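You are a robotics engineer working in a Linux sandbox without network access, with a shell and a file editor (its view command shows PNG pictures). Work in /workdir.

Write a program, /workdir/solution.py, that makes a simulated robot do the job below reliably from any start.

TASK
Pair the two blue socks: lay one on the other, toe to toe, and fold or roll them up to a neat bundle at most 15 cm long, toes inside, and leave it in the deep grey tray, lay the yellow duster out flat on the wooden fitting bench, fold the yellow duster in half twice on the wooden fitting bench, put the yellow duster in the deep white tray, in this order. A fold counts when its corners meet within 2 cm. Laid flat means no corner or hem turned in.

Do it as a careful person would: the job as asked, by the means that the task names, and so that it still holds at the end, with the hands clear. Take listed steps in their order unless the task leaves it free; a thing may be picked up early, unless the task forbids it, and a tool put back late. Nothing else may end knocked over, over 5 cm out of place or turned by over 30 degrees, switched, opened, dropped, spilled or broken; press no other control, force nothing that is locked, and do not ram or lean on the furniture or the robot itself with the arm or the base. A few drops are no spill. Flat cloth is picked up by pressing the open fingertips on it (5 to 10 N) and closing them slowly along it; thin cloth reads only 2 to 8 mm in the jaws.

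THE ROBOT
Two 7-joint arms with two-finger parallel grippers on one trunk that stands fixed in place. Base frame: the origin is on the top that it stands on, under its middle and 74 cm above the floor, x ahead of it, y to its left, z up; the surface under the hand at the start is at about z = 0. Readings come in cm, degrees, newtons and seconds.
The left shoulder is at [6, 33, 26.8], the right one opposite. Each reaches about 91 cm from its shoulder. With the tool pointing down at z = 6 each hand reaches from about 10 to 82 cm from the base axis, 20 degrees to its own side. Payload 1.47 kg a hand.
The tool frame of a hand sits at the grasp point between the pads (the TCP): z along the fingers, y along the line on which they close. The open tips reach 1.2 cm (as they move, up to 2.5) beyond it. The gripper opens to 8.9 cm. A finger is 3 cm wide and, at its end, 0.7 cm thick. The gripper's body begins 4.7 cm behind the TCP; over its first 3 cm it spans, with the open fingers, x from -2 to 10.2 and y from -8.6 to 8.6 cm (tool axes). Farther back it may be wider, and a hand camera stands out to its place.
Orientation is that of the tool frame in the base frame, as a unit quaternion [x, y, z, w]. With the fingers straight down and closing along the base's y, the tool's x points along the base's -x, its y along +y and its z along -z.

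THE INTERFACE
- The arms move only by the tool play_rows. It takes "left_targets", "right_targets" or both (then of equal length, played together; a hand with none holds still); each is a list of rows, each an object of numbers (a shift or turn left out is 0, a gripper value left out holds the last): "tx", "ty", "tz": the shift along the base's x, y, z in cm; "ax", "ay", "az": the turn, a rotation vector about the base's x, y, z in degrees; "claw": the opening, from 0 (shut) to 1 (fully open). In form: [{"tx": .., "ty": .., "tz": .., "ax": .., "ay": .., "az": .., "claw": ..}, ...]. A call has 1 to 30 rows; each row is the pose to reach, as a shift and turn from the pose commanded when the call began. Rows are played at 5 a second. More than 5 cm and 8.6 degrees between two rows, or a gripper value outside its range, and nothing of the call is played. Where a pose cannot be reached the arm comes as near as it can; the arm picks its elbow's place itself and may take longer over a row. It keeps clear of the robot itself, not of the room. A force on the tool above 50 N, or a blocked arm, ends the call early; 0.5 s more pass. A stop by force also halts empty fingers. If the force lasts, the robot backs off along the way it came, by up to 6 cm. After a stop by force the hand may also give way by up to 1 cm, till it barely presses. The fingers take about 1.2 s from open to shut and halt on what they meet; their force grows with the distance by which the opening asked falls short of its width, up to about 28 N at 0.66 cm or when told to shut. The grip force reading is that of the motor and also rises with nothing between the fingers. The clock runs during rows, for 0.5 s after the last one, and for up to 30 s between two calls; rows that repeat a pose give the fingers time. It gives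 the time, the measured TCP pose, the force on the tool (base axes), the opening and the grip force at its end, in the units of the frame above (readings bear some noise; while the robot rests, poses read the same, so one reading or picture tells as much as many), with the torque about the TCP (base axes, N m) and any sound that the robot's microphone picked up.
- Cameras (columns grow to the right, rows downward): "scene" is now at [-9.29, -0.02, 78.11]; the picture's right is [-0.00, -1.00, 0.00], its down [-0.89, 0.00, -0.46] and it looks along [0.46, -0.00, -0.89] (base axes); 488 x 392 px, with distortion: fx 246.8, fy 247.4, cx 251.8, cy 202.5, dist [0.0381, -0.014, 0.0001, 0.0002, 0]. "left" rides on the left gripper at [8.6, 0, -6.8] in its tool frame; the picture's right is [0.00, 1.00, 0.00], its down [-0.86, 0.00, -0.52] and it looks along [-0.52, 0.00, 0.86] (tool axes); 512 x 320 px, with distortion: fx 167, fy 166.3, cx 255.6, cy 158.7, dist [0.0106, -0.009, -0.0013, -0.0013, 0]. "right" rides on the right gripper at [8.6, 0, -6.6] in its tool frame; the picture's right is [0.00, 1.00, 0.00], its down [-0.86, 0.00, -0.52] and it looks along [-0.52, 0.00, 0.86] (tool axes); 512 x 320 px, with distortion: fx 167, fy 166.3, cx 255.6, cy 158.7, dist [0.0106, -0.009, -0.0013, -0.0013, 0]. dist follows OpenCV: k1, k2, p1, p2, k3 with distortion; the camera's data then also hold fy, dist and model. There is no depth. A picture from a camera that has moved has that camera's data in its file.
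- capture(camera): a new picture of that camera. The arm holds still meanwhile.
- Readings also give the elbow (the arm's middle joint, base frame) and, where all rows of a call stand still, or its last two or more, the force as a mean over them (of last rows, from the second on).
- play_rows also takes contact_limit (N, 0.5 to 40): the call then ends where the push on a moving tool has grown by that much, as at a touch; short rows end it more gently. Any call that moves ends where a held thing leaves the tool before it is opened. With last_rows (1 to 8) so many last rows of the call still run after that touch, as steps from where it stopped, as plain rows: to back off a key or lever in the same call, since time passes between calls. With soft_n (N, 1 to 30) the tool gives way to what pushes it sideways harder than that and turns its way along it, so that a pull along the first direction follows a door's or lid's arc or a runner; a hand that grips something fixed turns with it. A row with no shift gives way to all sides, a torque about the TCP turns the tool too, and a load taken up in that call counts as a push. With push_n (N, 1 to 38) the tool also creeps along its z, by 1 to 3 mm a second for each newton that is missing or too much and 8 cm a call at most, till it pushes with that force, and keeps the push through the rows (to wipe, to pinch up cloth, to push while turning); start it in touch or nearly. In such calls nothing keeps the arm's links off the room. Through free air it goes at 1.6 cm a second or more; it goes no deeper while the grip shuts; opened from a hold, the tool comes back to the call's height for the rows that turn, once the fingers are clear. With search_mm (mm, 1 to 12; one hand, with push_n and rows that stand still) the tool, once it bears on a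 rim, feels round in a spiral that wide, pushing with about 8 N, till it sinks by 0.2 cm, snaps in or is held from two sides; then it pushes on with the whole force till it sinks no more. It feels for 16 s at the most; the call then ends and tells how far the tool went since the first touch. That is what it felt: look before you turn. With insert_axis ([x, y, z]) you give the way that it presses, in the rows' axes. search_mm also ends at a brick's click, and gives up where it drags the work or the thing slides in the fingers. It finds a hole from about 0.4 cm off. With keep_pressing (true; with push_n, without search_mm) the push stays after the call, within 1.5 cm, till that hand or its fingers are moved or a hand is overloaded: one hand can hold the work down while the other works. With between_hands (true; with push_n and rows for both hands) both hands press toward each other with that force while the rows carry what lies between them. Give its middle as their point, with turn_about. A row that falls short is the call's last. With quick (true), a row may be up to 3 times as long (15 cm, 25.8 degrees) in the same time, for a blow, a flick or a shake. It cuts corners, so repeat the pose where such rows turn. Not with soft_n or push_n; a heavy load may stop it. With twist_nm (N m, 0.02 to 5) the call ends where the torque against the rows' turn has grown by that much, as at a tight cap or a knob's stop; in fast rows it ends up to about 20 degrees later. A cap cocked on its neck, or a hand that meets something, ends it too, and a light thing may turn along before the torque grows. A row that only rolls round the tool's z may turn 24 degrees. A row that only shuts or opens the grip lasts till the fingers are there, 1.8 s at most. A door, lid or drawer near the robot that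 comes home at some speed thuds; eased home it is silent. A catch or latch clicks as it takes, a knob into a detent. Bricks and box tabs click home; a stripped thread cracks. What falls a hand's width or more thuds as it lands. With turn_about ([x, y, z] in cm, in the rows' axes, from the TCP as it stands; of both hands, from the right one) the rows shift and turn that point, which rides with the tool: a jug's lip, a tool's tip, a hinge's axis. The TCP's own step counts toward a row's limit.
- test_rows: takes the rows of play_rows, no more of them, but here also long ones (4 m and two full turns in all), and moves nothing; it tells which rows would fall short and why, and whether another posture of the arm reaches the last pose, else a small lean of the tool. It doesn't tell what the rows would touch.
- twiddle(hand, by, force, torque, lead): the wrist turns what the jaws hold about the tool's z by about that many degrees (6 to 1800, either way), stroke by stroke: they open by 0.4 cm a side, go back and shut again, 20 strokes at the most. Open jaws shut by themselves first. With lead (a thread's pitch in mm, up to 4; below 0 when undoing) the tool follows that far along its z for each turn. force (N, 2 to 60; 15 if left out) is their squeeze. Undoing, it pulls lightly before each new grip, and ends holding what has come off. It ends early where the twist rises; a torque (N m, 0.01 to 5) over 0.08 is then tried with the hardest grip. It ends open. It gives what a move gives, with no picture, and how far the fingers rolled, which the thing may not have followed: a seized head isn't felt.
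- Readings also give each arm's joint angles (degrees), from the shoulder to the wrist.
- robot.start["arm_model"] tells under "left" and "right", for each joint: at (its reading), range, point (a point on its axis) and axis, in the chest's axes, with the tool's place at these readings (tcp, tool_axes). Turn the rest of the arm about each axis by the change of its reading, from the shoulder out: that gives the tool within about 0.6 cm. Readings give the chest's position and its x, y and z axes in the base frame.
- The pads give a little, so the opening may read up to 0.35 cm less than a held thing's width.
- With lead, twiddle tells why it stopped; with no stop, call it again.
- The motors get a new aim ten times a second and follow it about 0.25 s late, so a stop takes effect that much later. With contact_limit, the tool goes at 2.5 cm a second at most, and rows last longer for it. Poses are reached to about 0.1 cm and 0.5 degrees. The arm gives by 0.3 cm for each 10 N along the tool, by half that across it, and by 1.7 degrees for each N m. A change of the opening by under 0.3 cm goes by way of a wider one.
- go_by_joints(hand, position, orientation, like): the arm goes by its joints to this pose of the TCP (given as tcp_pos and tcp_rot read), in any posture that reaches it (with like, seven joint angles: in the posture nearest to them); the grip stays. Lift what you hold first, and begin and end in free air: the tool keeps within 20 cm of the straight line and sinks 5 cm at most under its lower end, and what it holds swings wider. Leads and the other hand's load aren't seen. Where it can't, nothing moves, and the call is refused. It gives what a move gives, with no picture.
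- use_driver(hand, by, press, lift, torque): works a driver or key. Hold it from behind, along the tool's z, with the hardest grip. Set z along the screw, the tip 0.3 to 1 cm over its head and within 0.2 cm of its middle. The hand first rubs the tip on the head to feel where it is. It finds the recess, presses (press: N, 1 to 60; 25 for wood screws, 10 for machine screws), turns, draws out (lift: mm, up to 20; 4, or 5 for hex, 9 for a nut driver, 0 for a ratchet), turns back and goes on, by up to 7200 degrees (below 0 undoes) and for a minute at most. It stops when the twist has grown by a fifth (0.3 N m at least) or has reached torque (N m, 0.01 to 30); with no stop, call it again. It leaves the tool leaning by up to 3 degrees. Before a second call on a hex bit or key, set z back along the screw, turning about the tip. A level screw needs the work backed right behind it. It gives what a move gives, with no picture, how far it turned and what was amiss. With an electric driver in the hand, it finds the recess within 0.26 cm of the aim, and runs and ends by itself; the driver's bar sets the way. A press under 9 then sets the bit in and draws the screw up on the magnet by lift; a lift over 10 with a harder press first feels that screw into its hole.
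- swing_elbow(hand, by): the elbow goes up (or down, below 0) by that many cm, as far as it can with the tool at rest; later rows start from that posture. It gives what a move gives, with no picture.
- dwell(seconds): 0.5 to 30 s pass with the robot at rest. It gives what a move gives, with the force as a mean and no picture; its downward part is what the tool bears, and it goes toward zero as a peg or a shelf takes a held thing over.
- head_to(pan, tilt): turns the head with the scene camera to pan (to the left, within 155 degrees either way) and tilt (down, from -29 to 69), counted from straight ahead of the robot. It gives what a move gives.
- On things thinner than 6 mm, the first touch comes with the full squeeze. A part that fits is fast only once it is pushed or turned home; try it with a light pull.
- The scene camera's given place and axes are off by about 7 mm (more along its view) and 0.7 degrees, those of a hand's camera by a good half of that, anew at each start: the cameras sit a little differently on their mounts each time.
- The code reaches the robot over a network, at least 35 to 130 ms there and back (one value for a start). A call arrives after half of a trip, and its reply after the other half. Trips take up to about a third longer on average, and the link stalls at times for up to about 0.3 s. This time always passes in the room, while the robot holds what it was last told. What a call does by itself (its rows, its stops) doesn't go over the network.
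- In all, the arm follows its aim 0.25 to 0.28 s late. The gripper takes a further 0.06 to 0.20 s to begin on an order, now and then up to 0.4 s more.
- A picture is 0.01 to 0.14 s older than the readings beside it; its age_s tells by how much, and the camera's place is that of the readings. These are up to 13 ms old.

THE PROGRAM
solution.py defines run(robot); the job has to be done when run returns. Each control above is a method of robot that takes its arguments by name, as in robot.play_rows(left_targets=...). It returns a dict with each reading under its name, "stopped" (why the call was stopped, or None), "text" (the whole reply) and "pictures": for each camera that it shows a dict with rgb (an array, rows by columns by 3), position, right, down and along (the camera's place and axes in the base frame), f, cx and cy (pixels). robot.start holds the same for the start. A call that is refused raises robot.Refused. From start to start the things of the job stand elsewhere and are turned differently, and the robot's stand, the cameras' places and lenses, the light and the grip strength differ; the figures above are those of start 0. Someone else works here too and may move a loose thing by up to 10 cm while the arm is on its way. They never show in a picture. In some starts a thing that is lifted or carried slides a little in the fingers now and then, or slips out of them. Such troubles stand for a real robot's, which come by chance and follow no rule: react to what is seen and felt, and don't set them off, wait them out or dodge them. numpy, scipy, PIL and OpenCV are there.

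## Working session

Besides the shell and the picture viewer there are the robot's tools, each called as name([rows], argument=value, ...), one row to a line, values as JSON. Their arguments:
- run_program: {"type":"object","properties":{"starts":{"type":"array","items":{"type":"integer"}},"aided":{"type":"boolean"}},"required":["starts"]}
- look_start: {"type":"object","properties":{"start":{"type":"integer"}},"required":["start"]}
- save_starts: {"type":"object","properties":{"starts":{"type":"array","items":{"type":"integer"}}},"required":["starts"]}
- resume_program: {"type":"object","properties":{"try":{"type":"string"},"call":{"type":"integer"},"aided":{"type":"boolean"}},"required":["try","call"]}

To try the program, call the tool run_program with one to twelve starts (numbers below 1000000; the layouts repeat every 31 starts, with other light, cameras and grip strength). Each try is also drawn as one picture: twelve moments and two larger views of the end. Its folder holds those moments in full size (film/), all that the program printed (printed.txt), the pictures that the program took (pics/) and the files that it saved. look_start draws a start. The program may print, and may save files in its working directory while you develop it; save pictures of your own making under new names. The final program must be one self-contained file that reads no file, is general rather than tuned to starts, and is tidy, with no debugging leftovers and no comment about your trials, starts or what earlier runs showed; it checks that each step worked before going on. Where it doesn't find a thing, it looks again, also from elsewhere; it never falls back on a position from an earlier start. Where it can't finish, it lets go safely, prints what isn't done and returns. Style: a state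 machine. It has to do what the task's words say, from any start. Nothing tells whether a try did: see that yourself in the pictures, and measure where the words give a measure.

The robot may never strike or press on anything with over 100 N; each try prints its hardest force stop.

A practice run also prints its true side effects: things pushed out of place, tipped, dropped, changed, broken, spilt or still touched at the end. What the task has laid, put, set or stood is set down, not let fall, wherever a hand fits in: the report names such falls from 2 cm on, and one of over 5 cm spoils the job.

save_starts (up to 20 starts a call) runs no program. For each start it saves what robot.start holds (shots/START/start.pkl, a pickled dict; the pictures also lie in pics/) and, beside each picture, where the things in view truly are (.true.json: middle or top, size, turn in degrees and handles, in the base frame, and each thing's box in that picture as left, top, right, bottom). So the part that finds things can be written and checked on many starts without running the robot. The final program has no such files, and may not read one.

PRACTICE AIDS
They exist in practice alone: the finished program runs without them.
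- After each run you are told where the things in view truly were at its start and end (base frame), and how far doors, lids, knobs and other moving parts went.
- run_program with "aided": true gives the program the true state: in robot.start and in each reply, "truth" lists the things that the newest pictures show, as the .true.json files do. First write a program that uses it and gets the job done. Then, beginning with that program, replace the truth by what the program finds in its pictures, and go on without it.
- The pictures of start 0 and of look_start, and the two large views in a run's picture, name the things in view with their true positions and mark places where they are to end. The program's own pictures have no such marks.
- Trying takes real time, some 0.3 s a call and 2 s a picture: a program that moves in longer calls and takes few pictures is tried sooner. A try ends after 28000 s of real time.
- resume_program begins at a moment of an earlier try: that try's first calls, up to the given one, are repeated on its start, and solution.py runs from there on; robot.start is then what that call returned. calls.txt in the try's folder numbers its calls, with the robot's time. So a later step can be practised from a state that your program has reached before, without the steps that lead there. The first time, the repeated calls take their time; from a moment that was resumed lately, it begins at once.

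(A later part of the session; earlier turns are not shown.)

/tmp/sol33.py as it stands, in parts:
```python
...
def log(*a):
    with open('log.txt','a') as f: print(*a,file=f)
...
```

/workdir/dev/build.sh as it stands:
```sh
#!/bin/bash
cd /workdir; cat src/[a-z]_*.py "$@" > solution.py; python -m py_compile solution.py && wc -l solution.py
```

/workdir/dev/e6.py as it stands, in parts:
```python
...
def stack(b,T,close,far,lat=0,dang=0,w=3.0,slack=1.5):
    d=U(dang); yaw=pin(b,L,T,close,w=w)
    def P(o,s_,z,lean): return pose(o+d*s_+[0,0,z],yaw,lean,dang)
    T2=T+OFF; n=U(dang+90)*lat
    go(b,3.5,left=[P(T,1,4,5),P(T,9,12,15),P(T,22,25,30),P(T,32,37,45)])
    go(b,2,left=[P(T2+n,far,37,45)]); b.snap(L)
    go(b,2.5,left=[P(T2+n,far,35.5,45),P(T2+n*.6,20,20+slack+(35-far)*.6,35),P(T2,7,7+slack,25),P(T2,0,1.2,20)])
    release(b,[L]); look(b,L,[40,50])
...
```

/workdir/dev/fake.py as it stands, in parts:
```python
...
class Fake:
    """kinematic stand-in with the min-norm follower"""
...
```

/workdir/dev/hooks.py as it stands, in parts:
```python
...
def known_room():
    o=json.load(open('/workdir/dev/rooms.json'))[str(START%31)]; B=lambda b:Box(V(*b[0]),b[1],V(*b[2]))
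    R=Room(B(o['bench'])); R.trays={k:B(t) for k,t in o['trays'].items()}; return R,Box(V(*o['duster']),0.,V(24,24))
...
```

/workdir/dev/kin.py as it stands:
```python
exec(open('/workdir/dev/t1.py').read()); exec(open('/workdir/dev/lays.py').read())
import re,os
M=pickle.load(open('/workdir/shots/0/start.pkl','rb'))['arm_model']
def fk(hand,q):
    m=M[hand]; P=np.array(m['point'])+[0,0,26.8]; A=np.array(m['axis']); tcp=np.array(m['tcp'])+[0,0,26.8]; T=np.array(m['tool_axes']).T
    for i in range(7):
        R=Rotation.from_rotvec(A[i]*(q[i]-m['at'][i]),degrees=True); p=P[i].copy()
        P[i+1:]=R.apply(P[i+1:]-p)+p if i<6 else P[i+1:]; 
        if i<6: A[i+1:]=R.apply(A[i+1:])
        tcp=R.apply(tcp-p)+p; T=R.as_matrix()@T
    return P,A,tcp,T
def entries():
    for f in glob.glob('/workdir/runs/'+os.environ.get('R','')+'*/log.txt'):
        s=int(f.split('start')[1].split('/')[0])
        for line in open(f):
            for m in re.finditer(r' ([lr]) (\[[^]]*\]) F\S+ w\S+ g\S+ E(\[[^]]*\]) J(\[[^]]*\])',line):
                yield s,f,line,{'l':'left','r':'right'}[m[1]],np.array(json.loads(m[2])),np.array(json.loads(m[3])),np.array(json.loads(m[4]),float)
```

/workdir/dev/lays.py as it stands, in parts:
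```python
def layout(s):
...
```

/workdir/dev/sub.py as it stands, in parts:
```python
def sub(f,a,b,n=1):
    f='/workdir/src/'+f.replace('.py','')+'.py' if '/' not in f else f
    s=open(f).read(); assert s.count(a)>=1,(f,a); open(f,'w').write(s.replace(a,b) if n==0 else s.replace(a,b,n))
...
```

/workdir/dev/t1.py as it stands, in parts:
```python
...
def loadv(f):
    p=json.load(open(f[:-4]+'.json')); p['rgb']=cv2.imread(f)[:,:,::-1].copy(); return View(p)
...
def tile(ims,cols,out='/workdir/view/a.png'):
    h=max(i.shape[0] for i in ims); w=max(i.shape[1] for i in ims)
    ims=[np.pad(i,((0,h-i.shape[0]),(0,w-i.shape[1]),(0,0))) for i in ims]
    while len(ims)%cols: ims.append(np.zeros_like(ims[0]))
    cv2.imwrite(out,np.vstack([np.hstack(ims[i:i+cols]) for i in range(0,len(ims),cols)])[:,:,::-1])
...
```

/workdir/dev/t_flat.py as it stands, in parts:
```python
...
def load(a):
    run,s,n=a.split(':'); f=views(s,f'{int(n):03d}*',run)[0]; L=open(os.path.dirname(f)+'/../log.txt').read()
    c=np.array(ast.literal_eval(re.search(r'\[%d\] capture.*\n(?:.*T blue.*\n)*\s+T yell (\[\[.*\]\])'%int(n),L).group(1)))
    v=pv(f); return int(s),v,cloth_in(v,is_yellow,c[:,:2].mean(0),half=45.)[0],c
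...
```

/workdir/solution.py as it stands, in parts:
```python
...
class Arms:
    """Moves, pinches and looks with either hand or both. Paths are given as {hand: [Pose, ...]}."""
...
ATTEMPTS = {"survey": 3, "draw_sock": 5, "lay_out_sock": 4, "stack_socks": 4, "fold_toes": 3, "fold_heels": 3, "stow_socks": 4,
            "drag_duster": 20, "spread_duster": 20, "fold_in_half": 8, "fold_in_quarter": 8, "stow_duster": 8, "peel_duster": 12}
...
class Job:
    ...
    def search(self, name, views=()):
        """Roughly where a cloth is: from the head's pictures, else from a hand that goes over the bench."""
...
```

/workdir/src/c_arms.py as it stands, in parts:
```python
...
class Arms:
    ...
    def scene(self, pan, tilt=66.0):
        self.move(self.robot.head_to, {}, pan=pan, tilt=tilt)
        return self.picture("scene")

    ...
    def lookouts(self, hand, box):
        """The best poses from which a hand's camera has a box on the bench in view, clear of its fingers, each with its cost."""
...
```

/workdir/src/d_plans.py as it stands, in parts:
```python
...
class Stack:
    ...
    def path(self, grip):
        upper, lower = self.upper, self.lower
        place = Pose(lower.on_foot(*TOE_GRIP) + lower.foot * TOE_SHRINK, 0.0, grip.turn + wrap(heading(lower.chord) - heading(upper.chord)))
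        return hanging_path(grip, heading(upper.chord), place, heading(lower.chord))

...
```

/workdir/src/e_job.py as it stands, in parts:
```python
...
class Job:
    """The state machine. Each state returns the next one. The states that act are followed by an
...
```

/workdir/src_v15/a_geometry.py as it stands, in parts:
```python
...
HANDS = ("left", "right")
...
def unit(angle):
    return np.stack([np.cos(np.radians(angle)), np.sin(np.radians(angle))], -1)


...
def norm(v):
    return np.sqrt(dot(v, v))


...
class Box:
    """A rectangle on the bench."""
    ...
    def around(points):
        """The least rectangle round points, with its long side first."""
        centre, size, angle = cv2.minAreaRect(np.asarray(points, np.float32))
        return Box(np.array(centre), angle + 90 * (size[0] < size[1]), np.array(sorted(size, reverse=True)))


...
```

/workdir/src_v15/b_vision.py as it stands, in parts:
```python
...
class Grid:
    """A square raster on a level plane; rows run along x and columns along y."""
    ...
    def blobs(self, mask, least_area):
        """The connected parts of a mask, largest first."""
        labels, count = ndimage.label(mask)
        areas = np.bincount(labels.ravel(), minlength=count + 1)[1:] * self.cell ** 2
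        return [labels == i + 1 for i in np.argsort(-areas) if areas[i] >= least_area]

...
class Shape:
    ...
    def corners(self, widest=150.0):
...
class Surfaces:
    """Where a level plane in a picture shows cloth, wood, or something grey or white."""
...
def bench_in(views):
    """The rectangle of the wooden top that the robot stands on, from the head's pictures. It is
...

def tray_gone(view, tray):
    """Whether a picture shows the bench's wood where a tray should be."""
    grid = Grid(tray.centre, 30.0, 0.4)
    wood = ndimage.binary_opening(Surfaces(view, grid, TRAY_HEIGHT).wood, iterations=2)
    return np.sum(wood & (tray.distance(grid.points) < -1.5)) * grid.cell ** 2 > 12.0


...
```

View /workdir/view/a.png

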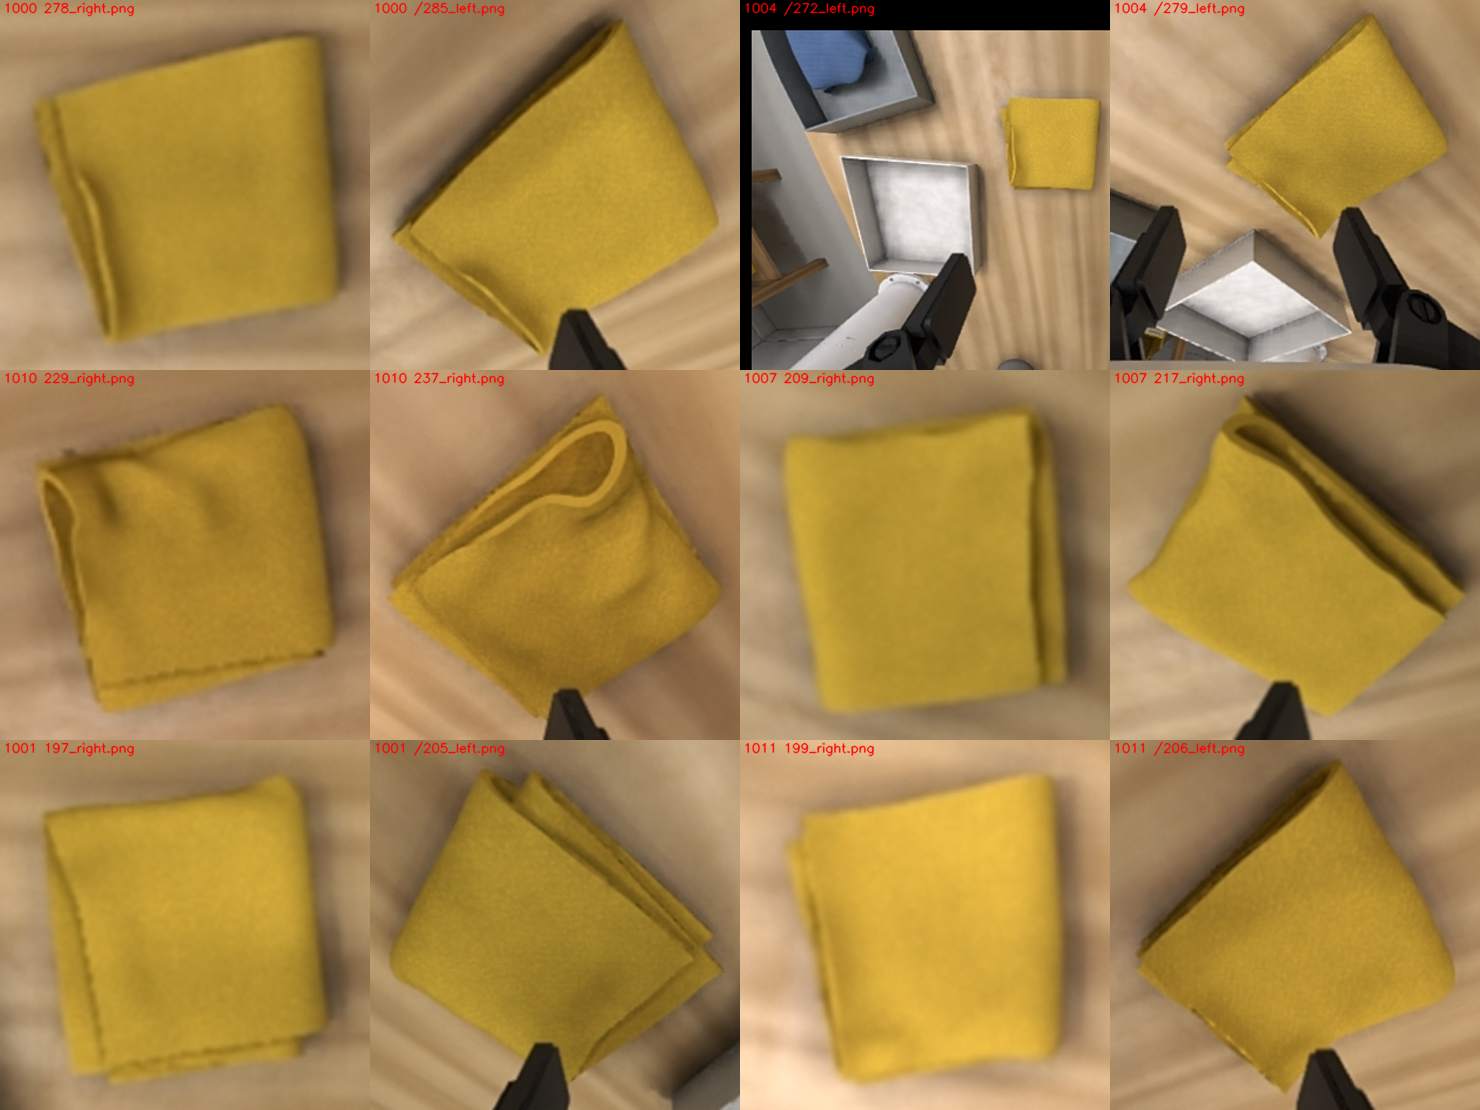

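```bash
cd /workdir; grep -n "class Surfaces" -A28 src/b_vision.py; cat > /tmp/bench17.py <<'EOF'
exec(open('/workdir/dev/t1.py').read()); exec(open('/workdir/dev/lays.py').read())
ims=[]
fs=sorted(glob.glob('/workdir/runs/051_start1017/pics/*scene.png'))[1:]
R=layout(1017%31)
for k in range(3):
    V_=[loadv(f) for f in fs[3*k:3*k+3]]; b=bench_in(V_); print(b)
    grid = Grid((20.0, 10.0), 115.0, 0.5)
    woods = [ndimage.binary_opening(Surfaces(view, grid, 0.0).wood, iterations=3) for view in V_]
    parts = grid.blobs(ndimage.binary_dilation(np.any(woods, axis=0), iterations=4), 3000.0)
    rough = Box.around(grid.points[parts[0] & np.any(woods, axis=0)]); print('rough',rough)
    im=np.stack(woods,-1).astype(np.uint8)*200
    for B,c in((R.bench,(255,255,0)),(b,(255,0,255)),(rough,(0,255,255))):
        cv2.polylines(im,[((B.corners()-grid.origin)/0.5).round().astype(np.int32)[:,::-1]],True,c,1)
    ims.append(im[::-1,::-1].copy())
for f in fs[:3]: ims.append(cv2.imread(f)[:,:,::-1].copy())
tile(ims,3)
EOF
python /tmp/bench17.py
```

```text
306:class Surfaces:
307-    """Where a level plane in a picture shows cloth, wood, or something grey or white."""
308-
309-    def __init__(self, view, grid, z):
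310-        colours, seen = view.from_above(grid, z)
311-        self.cloth = ndimage.binary_dilation(seen & (is_yellow(colours) | is_blue(colours)), iterations=round(1.0 / grid.cell))
312-        bare = seen & ~self.cloth & (colours.max(axis=-1) > 30)
313-        self.warmth = np.log(colours[..., 0] / colours[..., 2])
314-        self.brightness = colours[..., 1]
315-        self.wood = bare & (self.warmth > max(np.percentile(np.r_[self.warmth[bare], 0.5], 88), 0.45) - 0.3)
316-        self.plain = bare & ~self.wood
317-
318-
319-def bench_in(views):
320-    """The rectangle of the wooden top that the robot stands on, from the head's pictures. It is
321-    fitted to the wood's edges together with the error in the camera's mounting."""
322-    grid = Grid((20.0, 10.0), 115.0, 0.5)
323-    woods = [ndimage.binary_opening(Surfaces(view, grid, 0.0).wood, iterations=3) for view in views]
324-    parts = grid.blobs(ndimage.binary_dilation(np.any(woods, axis=0), iterations=4), 3000.0)
325-    if not parts:
326-        return None
327-    rough = Box.around(grid.points[parts[0] & np.any(woods, axis=0)])
328-    rays = []
329-    for view, wood in zip(views, woods):
330-        edge = grid.points[ndimage.binary_dilation(~wood) & wood & ndimage.binary_erosion(view.from_above(grid, 0.0)[1], iterations=3)]
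331-        edge = edge[np.abs(rough.distance(edge)) < 9.0][::3]
332-        rays.append((np.c_[edge, np.zeros(len(edge))] - view.position) @ view.axes.T)
333-
334-    def misfit(x, tolerance):
Box(centre=array([  3.06, -16.66]), angle=np.float64(44.66765392739669), size=array([134.,  78.]))
rough Box(centre=array([16.16, -5.32]), angle=44.23609924316406, size=array([115.9 ,  81.38]))
Box(centre=array([  2.85, -16.77]), angle=np.float64(44.7885932210763), size=array([134.,  78.]))
rough Box(centre=array([16.43, -5.31]), angle=43.7811279296875, size=array([115.98,  81.36]))
Box(centre=array([13.07, -6.55]), angle=np.float64(44.70056958266988), size=array([134.,  78.]))
rough Box(centre=array([16.59, -5.09]), angle=44.19307327270508, size=array([115.63,  81.84]))
```

View /workdir/view/a.png

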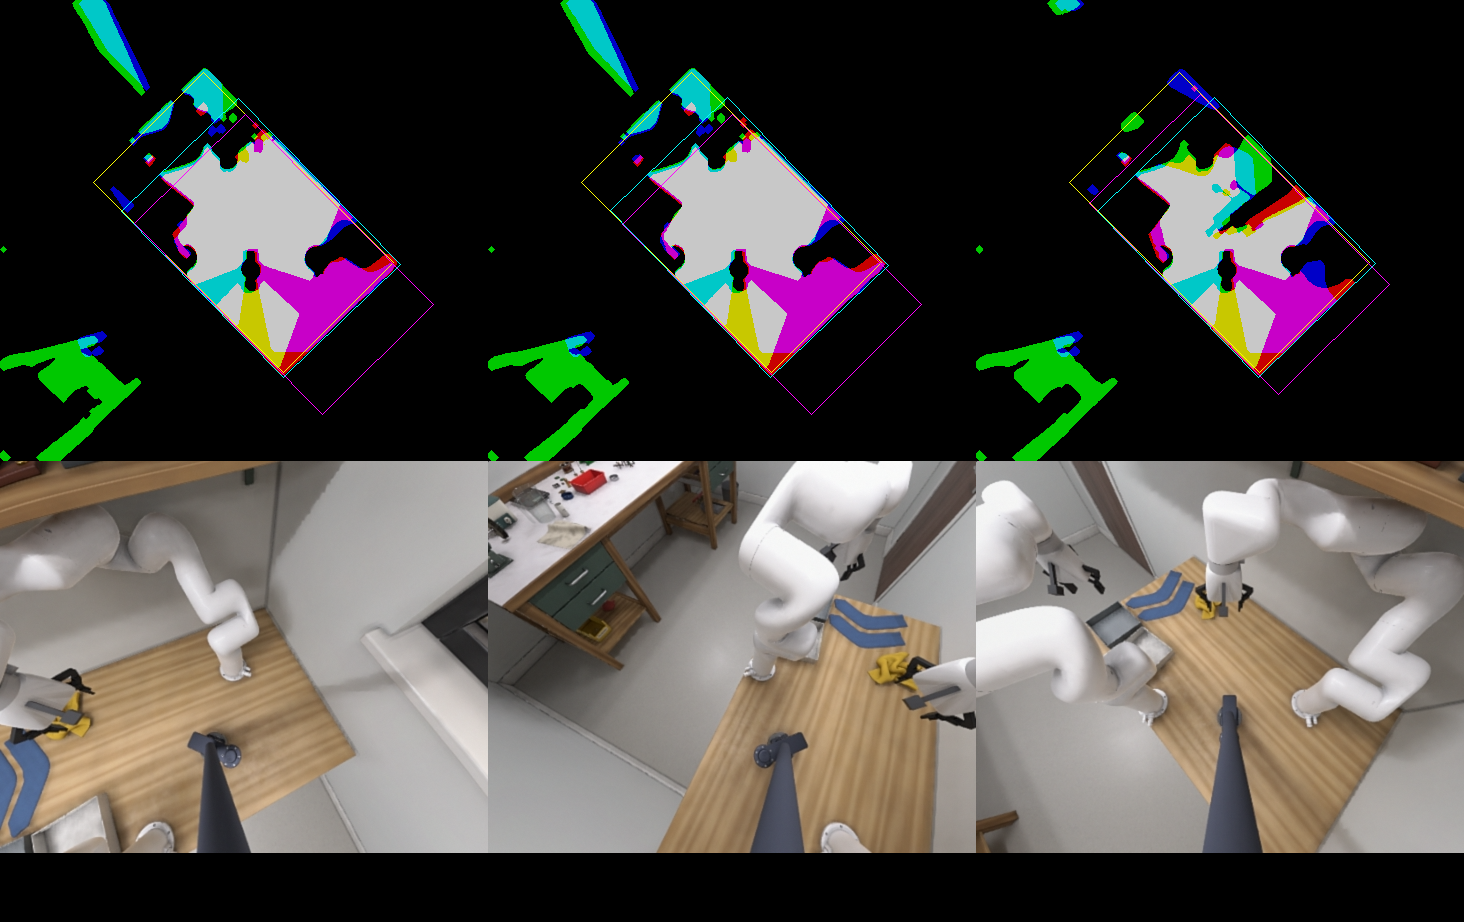

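```bash
cd /workdir; nproc; cp -r src src_v16; cat > /tmp/fix.py <<'EOF'
exec(open('/workdir/dev/sub.py').read())
sub('b_vision','''    woods = [ndimage.binary_opening(Surfaces(view, grid, 0.0).wood, iterations=3) for view in views]
    parts = grid.blobs(ndimage.binary_dilation(np.any(woods, axis=0), iterations=4), 3000.0)
''','''    surfaces = [Surfaces(view, grid, 0.0) for view in views]
    woods = [ndimage.binary_opening(surface.wood, iterations=3) for surface in surfaces]
    cloths = [ndimage.binary_opening(surface.cloth, iterations=6) for surface in surfaces]      # these may part one piece of wood from the next
    parts = grid.blobs(ndimage.binary_dilation(np.any(woods + cloths, axis=0), iterations=4), 3000.0)
''')
EOF
python /tmp/fix.py
cat > /tmp/t_bench.py <<'EOF'
import os; os.environ['OMP_NUM_THREADS']=os.environ['OPENBLAS_NUM_THREADS']='1'
exec(open('/workdir/dev/t1.py').read())
import time
from multiprocessing import Pool
new=bench_in
s_=open('/workdir/src_v16/b_vision.py').read(); exec(s_[s_.index('def bench_in'):s_.index('def tray_gone')]); old=bench_in
rooms=json.load(open('/workdir/dev/rooms.json'))
jobs={}
for d in sorted(glob.glob('/workdir/runs/0*_start*')):
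    fs=[f'{d}/pics/{k}_scene.png' for k in('002','004','006')]
    if all(map(os.path.exists,fs)): jobs[int(d.split('start')[1].split('_')[0])]=fs
def one(s):
    V_=[loadv(f) for f in jobs[s]]; c=np.array(rooms[str(s%31)]['bench'][0]); a,b=old(V_),new(V_)
    return s,round(float(norm(a.centre-c)),1),round(float(norm(b.centre-c)),1),round(float(norm(a.centre-b.centre)),2)
t=time.time(); print(len(jobs),'surveys',len({s%31 for s in jobs}),'layouts')
with Pool() as p: out=p.map(one,sorted(jobs))
print([o for o in out if o[3]>0.05 or o[1]>2.5]); print('worst old',max(o[1] for o in out),'worst new',max(o[2] for o in out),time.time()-t)
EOF
timeout 100 python /tmp/t_bench.py; head -1 $(ls runs/05*/log.txt runs/04*/log.txt 2>/dev/null | tail -1); ls -la --time-style=full-iso $(ls runs/05*/log.txt runs/04*/log.txt 2>/dev/null | tail -1)
```

```text
2
71 surveys 30 layouts
[(5, 28.6, 1.0, 27.61), (594, 1.1, 1.0, 0.13), (625, 29.0, 0.9, 28.08), (1000, 1.1, 1.3, 0.44), (1017, 29.1, 0.7, 28.37)]
worst old 29.1 worst new 1.9 18.49144697189331
start 1011 Wed Dec 23 06:30:26 2026
-rw-r--r-- 1 agent agent 34080 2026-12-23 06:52:16.449350390 +0000 runs/050_start1011/log.txt
```

```bash
cd /workdir; cat > /tmp/t_tiles.py <<'EOF'
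exec(open('/workdir/dev/fake.py').read())
for l in range(31):
    r=Fake(l,False); J=Job(r); R=J.room=J.arms.room=r.room=layout(l); b=R.bench; out=[]
    for along in (45.,-45.,15.,-15.):
        t=Box(b.centre+unit(b.angle)*along,b.angle,np.array([30.,50.]))
        out.append((t.centre.round().astype(int).tolist(),round(min(o[0] for h in HANDS for o in J.arms.lookouts(h,t)))))
    print(l,out)
EOF
timeout 60 python /tmp/t_tiles.py
```

```text
0 [([34, -46], 7), ([34, 44], 6), ([34, -16], 7), ([34, 14], 7)]
1 [([34, -26], 12), ([34, 64], 7), ([34, 4], 7), ([34, 34], 6)]
2 [([30, -20], 12), ([29, 70], 7), ([30, 10], 7), ([30, 40], 7)]
3 [([-15, -35], 25), ([49, 28], 8), ([6, -14], 16), ([28, 7], 8)]
4 [([34, -46], 7), ([34, 44], 6), ([34, -16], 7), ([34, 14], 7)]
5 [([-4, -25], 19), ([59, 39], 7), ([17, -4], 10), ([38, 18], 8)]
6 [([30, -20], 12), ([29, 70], 7), ([30, 10], 7), ([30, 40], 7)]
7 [([34, -46], 7), ([34, 44], 6), ([34, -16], 7), ([34, 14], 7)]
8 [([34, -46], 7), ([34, 44], 6), ([34, -16], 7), ([34, 14], 7)]
9 [([34, -46], 7), ([34, 44], 6), ([34, -16], 7), ([34, 14], 7)]
10 [([-8, -28], 19), ([56, 35], 7), ([13, -7], 11), ([35, 14], 8)]
11 [([34, -46], 7), ([34, 44], 6), ([34, -16], 7), ([34, 14], 7)]
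12 [([-8, -28], 18), ([56, 35], 7), ([13, -7], 11), ([35, 14], 8)]
13 [([30, -20], 12), ([29, 70], 8), ([30, 10], 7), ([30, 40], 7)]
14 [([34, -26], 12), ([34, 64], 7), ([34, 4], 7), ([34, 34], 6)]
15 [([34, -46], 7), ([34, 44], 6), ([34, -16], 7), ([34, 14], 7)]
16 [([30, -20], 12), ([29, 70], 8), ([30, 10], 7), ([30, 40], 7)]
17 [([30, -20], 12), ([29, 70], 8), ([30, 10], 7), ([30, 40], 7)]
18 [([34, -46], 7), ([34, 44], 6), ([34, -16], 7), ([34, 14], 7)]
19 [([34, -46], 7), ([34, 44], 6), ([34, -16], 7), ([34, 14], 7)]
20 [([34, -46], 7), ([34, 44], 6), ([34, -16], 7), ([34, 14], 7)]
21 [([-15, -35], 26), ([49, 28], 8), ([6, -14], 16), ([28, 7], 8)]
22 [([30, -20], 12), ([29, 70], 8), ([30, 10], 6), ([30, 40], 7)]
23 [([30, -20], 12), ([29, 70], 8), ([30, 10], 6), ([30, 40], 7)]
24 [([-8, -28], 18), ([56, 35], 7), ([13, -7], 11), ([35, 14], 8)]
25 [([-8, -28], 18), ([56, 35], 8), ([13, -7], 11), ([35, 14], 8)]
26 [([34, -46], 7), ([34, 44], 6), ([34, -16], 7), ([34, 14], 7)]
27 [([-4, -25], 20), ([59, 39], 7), ([17, -4], 10), ([38, 18], 8)]
28 [([-8, -28], 19), ([56, 35], 7), ([13, -7], 11), ([35, 14], 8)]
29 [([30, -20], 12), ([29, 70], 7), ([30, 10], 7), ([30, 40], 7)]
30 [([30, -30], 8), ([29, 60], 7), ([30, 0], 8), ([30, 30], 6)]
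```

```bash
cd /workdir; dev/build.sh; cp solution.py dev/clean_052.py; awk 'length>150' solution.py; python - <<'EOF'
import glob,re,time,collections
R=collections.defaultdict(list)
for f in sorted(glob.glob('/workdir/runs/0[2-5]*_start*/log.txt')):
    L=open(f).read().splitlines()
    try:
        t0=time.mktime(time.strptime(L[0].split(' ',2)[2])); t1=time.mktime(time.strptime(L[-1].split(' ',1)[1]))
        ts=[float(m[1]) for l in L if (m:=re.search(r' t(\d+\.?\d*) ',l))]
        R[f.split('/')[3][:3]].append(((t1-t0)/(ts[-1]-ts[0]),ts[-1]-ts[0]))
    except Exception as e: pass
for k,v in R.items(): print(k,len(v),'ratio %.1f-%.1f'%(min(a for a,_ in v),max(a for a,_ in v)),'robot s',round(max(b for _,b in v)))
EOF
for s in $(seq 1012 1023); do echo $s $(tail -1 runs/051_start$s/calls.txt); done
```

```text
2159 solution.py
020 4 ratio 1.2-1.5 robot s 38
021 3 ratio 1.0-2.6 robot s 194
022 1 ratio 1.7-1.7 robot s 99
023 6 ratio 3.4-4.5 robot s 288
024 1 ratio 4.1-4.1 robot s 81
025 1 ratio 3.4-3.4 robot s 63
026 12 ratio 2.5-3.1 robot s 347
027 12 ratio 3.9-5.0 robot s 523
028 12 ratio 1.8-3.3 robot s 2126
029 12 ratio 3.7-4.0 robot s 666
030 12 ratio 3.1-4.1 robot s 572
031 12 ratio 4.1-5.3 robot s 405
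032 1 ratio 6.0-6.0 robot s 75
033 12 ratio 3.2-4.8 robot s 391
1012 190 395.7 s capture
1013 467 944.6 s capture
1014 251 473.4 s capture
1015 343 660.3 s capture
1016 530 995.7 s capture
1017 52 78.3 s play_rows
1018 208 450.4 s capture
1019 231 424.8 s capture
1020 309 526.6 s capture
1021 579 1143.9 s capture
1022 345 720.8 s capture
1023 362 766.7 s capture
Traceback (most recent call last):
  File "<stdin>", line 10, in <module>
ValueError: min() iterable argument is empty
```

```bash
cd /workdir; date -u -d "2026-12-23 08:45:00" +%s > dev/limit.txt; cat > dev/guard.py <<'EOF'


# ---- development aid: ends a practice try at a wall-clock time ----
import time
LIMIT = float(open('/workdir/dev/limit.txt').read())
class Cut(BaseException): pass
_run, _move = run, Arms.move
def _guarded(self, *a, **k):
    if LIMIT < time.time() < LIMIT + 600: raise Cut
    return _move(self, *a, **k)
Arms.move = _guarded
def _hook(name):
    f = getattr(Job, name)
    def g(J):
        if not name.startswith('inspect'): print(name, round(J.arms.reading['time_s']), end='; ')
        try: nxt = f(J)
        except Exception as e: print('SETBACK', str(e)[:60], end='; '); raise
        if name == 'survey': print('bench', J.room.bench.centre.round(1), end='; ')
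        return nxt
    g.__name__ = name; setattr(Job, name, g)
for _n in [*ATTEMPTS, 'inspect_socks', 'inspect_duster']: _hook(_n)
def run(robot):
    try: _run(robot)
    except Cut: print('CUT OFF by the practice clock')
EOF
dev/build.sh dev/guard.py; python -c "
import time; print(float(open('/workdir/dev/limit.txt').read())-time.time())
import solution"
```

```text
2183 solution.py
1827.7028880119324
```

run_program(starts=[1017,625,5])

```text
start 1017: the program ran to its end; ended at 456 s after 246 calls; force stops 0; side effects: none; picture: runs/053_start1017/film.png
truly, at the start (base frame, cm): deep grey tray top [45.3, 58.1, 0.4], turned -133.0 degrees; blue sock middle [69.7, 41.5, 0.3], its own corners (two of the hem, then the upper outer ends) [[60.0, 57.3, 0.6], [63.3, 35.9, 0.2], [84.5, 28.8, 0.3], [86.5, 36.1, 0.6]], the middle of its top edge [68.6, 44.2, 0.2], 100% lying open; blue sock middle [61.5, 33.2, 0.3], its own corners (two of the hem, then the upper outer ends) [[51.7, 49.1, 0.6], [55.1, 27.7, 0.2], [76.3, 20.5, 0.3], [78.2, 27.8, 0.6]], the middle of its top edge [60.3, 36.0, 0.2], 100% lying open; yellow duster middle [62.7, 11.5, 1.9], its own corners [[73.6, 9.4, 1.5], [65.5, 2.4, 0.3], [50.8, 14.9, 0.5], [72.7, 15.6, 1.5]], 30% lying open; wooden fitting bench top [24.0, 3.5, 0.0], turned -135.0 degrees; deep white tray top [28.8, 41.0, 0.4], turned -128.0 degrees; deep grey tray middle [45.3, 58.1, 2.3], turned -133.0 degrees; deep white tray middle [28.8, 41.0, 2.3], turned -128.0 degrees
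truly, at the end (base frame, cm): deep grey tray top [45.3, 58.1, 0.4], turned -133.0 degrees; blue sock middle [45.0, 60.1, 2.0], its own corners (two of the hem, then the upper outer ends) [[45.5, 58.6, 1.3], [44.2, 53.2, 2.4], [46.9, 54.8, 1.2], [51.5, 59.9, 2.0]], the middle of its top edge [49.5, 60.6, 3.0], 31% lying open; blue sock middle [45.3, 60.0, 2.0], its own corners (two of the hem, then the upper outer ends) [[46.0, 60.5, 1.7], [42.4, 55.2, 1.9], [46.7, 54.0, 0.6], [50.3, 58.4, 0.6]], the middle of its top edge [48.7, 61.0, 4.2], 35% lying open; yellow duster middle [29.9, 40.8, 1.8], its own corners [[28.8, 49.4, 0.7], [28.1, 49.2, 3.3], [28.0, 49.5, 1.6], [27.0, 49.4, 1.2]], 26% lying open; wooden fitting bench top [24.0, 3.5, 0.0], turned -135.0 degrees; deep white tray top [28.8, 41.0, 0.4], turned -128.0 degrees; deep white tray middle [28.8, 41.0, 2.3], turned -128.0 degrees; deep grey tray middle [45.3, 58.1, 2.3], turned -133.0 degrees
survey 0; SETBACK an arm would touch something; survey 10; bench [23.3  3.2]; draw_sock 33; draw_sock 56; stack_socks 80; fold_toes 110; fold_heels 141; stow_socks 170; drag_duster 212; spread_duster 270; fold_in_half 332; fold_in_quarter 374; stow_duster 421; The job is done.

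start 625: the program ran to its end; ended at 548 s after 274 calls; force stops 0; side effects: none; picture: runs/053_start625/film.png
truly, at the start (base frame, cm): deep grey tray top [45.9, 58.1, 0.4], turned -135.0 degrees; blue sock middle [73.3, 45.0, 0.3], its own corners (two of the hem, then the upper outer ends) [[63.6, 60.9, 0.6], [66.9, 39.5, 0.2], [88.1, 32.3, 0.3], [90.0, 39.6, 0.6]], the middle of its top edge [72.1, 47.8, 0.2], 100% lying open; blue sock middle [65.0, 36.7, 0.3], its own corners (two of the hem, then the upper outer ends) [[55.3, 52.6, 0.6], [58.6, 31.2, 0.2], [79.8, 24.0, 0.3], [81.8, 31.3, 0.6]], the middle of its top edge [63.8, 39.5, 0.2], 100% lying open; yellow duster middle [66.2, 15.0, 1.9], its own corners [[77.2, 12.9, 1.5], [69.1, 5.9, 0.3], [54.4, 18.4, 0.5], [76.2, 19.2, 1.5]], 30% lying open; wooden fitting bench top [27.6, 7.1, 0.0], turned -135.0 degrees; deep white tray top [36.6, 14.0, 0.4], turned -48.0 degrees; deep grey tray middle [45.9, 58.1, 2.3], turned -135.0 degrees; deep white tray middle [36.6, 14.0, 2.3], turned -48.0 degrees
truly, at the end (base frame, cm): blue sock middle [44.1, 61.0, 1.9], its own corners (two of the hem, then the upper outer ends) [[44.3, 58.1, 1.3], [43.2, 55.4, 1.6], [46.1, 54.1, 1.2], [51.0, 58.9, 1.8]], the middle of its top edge [48.6, 62.6, 1.9], 33% lying open; blue sock middle [44.1, 60.9, 1.8], its own corners (two of the hem, then the upper outer ends) [[45.3, 60.2, 1.8], [41.1, 56.5, 2.4], [45.9, 53.7, 0.6], [50.4, 58.8, 0.6]], the middle of its top edge [48.1, 62.6, 3.6], 37% lying open; yellow duster middle [62.5, 17.8, 0.9], its own corners [[72.3, 28.9, 0.3], [69.2, 31.8, 1.9], [46.4, 18.5, 1.4], [66.1, 0.0, 0.3]], 58% lying open; wooden fitting bench top [27.6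, 7.1, 0.0], turned -135.0 degrees; deep white tray top [36.6, 14.0, 0.4], turned -48.0 degrees; deep white tray middle [36.6, 14.0, 2.3], turned -48.0 degrees
survey 0; bench [26.8  6.6]; draw_sock 33; draw_sock 56; stack_socks 79; fold_toes 110; fold_heels 141; stow_socks 170; drag_duster 210; spread_duster 259; drag_duster 309; drag_duster 339; drag_duster 368; drag_duster 399; peel_duster 432; spread_duster 461; drag_duster 509; spread_duster 538; CUT OFF by the practice clock

start 5: the program ran to its end; ended at 564 s after 283 calls; force stops 0; side effects: duster is still touched; picture: runs/053_start5/film.png
truly, at the start (base frame, cm): deep grey tray top [45.9, 58.1, 0.4], turned -135.0 degrees; blue sock middle [73.3, 45.0, 0.3], its own corners (two of the hem, then the upper outer ends) [[63.6, 60.9, 0.6], [66.9, 39.5, 0.2], [88.1, 32.3, 0.3], [90.0, 39.6, 0.6]], the middle of its top edge [72.1, 47.8, 0.2], 100% lying open; blue sock middle [65.0, 36.7, 0.3], its own corners (two of the hem, then the upper outer ends) [[55.3, 52.6, 0.6], [58.6, 31.2, 0.2], [79.8, 24.0, 0.3], [81.8, 31.3, 0.6]], the middle of its top edge [63.8, 39.5, 0.2], 100% lying open; yellow duster middle [66.2, 15.0, 1.9], its own corners [[77.2, 12.9, 1.5], [69.1, 5.9, 0.3], [54.4, 18.4, 0.5], [76.2, 19.2, 1.5]], 30% lying open; wooden fitting bench top [27.6, 7.1, 0.0], turned -135.0 degrees; deep white tray top [36.6, 14.0, 0.4], turned -48.0 degrees; deep grey tray middle [45.9, 58.1, 2.3], turned -135.0 degrees; deep white tray middle [36.6, 14.0, 2.3], turned -48.0 degrees
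truly, at the end (base frame, cm): deep grey tray top [45.9, 58.1, 0.4], turned -135.0 degrees; blue sock middle [44.4, 60.6, 2.2], its own corners (two of the hem, then the upper outer ends) [[45.3, 59.3, 2.0], [44.2, 54.1, 1.5], [46.9, 56.8, 1.0], [50.6, 61.3, 1.4]], the middle of its top edge [48.3, 61.9, 2.1], 32% lying open; blue sock middle [44.2, 59.9, 2.0], its own corners (two of the hem, then the upper outer ends) [[45.3, 59.8, 2.1], [42.5, 53.9, 1.3], [47.8, 55.9, 0.6], [50.9, 61.5, 0.6]], the middle of its top edge [48.4, 60.5, 3.5], 38% lying open; yellow duster middle [58.0, 5.9, 0.9], its own corners [[75.8, 0.9, 0.3], [63.6, 16.3, 4.5], [51.9, 12.9, 2.9], [49.1, -12.6, 0.3]], 76% lying open; wooden fitting bench top [27.6, 7.1, 0.0], turned -135.0 degrees; deep white tray top [36.6, 14.0, 0.4], turned -48.0 degrees; deep white tray middle [36.6, 14.0, 2.3], turned -48.0 degrees
survey 0; bench [26.6  6.5]; draw_sock 29; draw_sock 52; stack_socks 73; fold_toes 103; fold_heels 134; stow_socks 162; drag_duster 202; drag_duster 265; drag_duster 295; drag_duster 327; drag_duster 363; peel_duster 386; drag_duster 426; SETBACK an arm would touch something; spread_duster 457; drag_duster 522; drag_duster 548; CUT OFF by the practice clock
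```

```bash
cd /workdir; dev/build.sh; cmp solution.py dev/clean_052.py && echo clean; grep -c "limit.txt\|development\|open(" solution.py; diff dev/clean_051.py solution.py
```

```text
2159 solution.py
clean
0
874,875c874,877
<     woods = [ndimage.binary_opening(Surfaces(view, grid, 0.0).wood, iterations=3) for view in views]
<     parts = grid.blobs(ndimage.binary_dilation(np.any(woods, axis=0), iterations=4), 3000.0)
---
>     surfaces = [Surfaces(view, grid, 0.0) for view in views]
>     woods = [ndimage.binary_opening(surface.wood, iterations=3) for surface in surfaces]
>     cloths = [ndimage.binary_opening(surface.cloth, iterations=6) for surface in surfaces]      # these may part one piece of wood from the next
>     parts = grid.blobs(ndimage.binary_dilation(np.any(woods + cloths, axis=0), iterations=4), 3000.0)
```

View /workdir/runs/053_start1017/film.png

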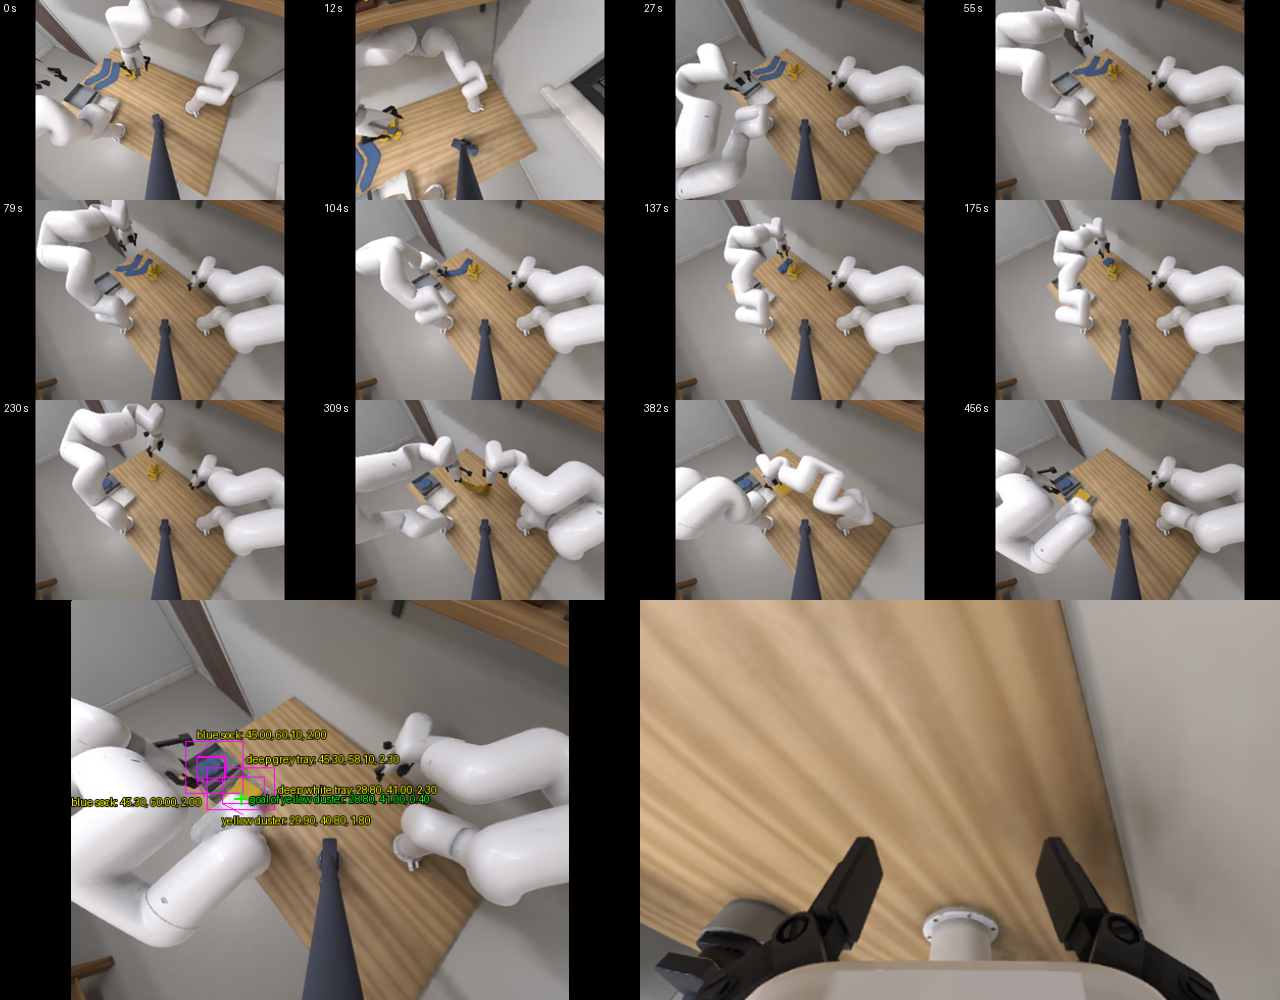

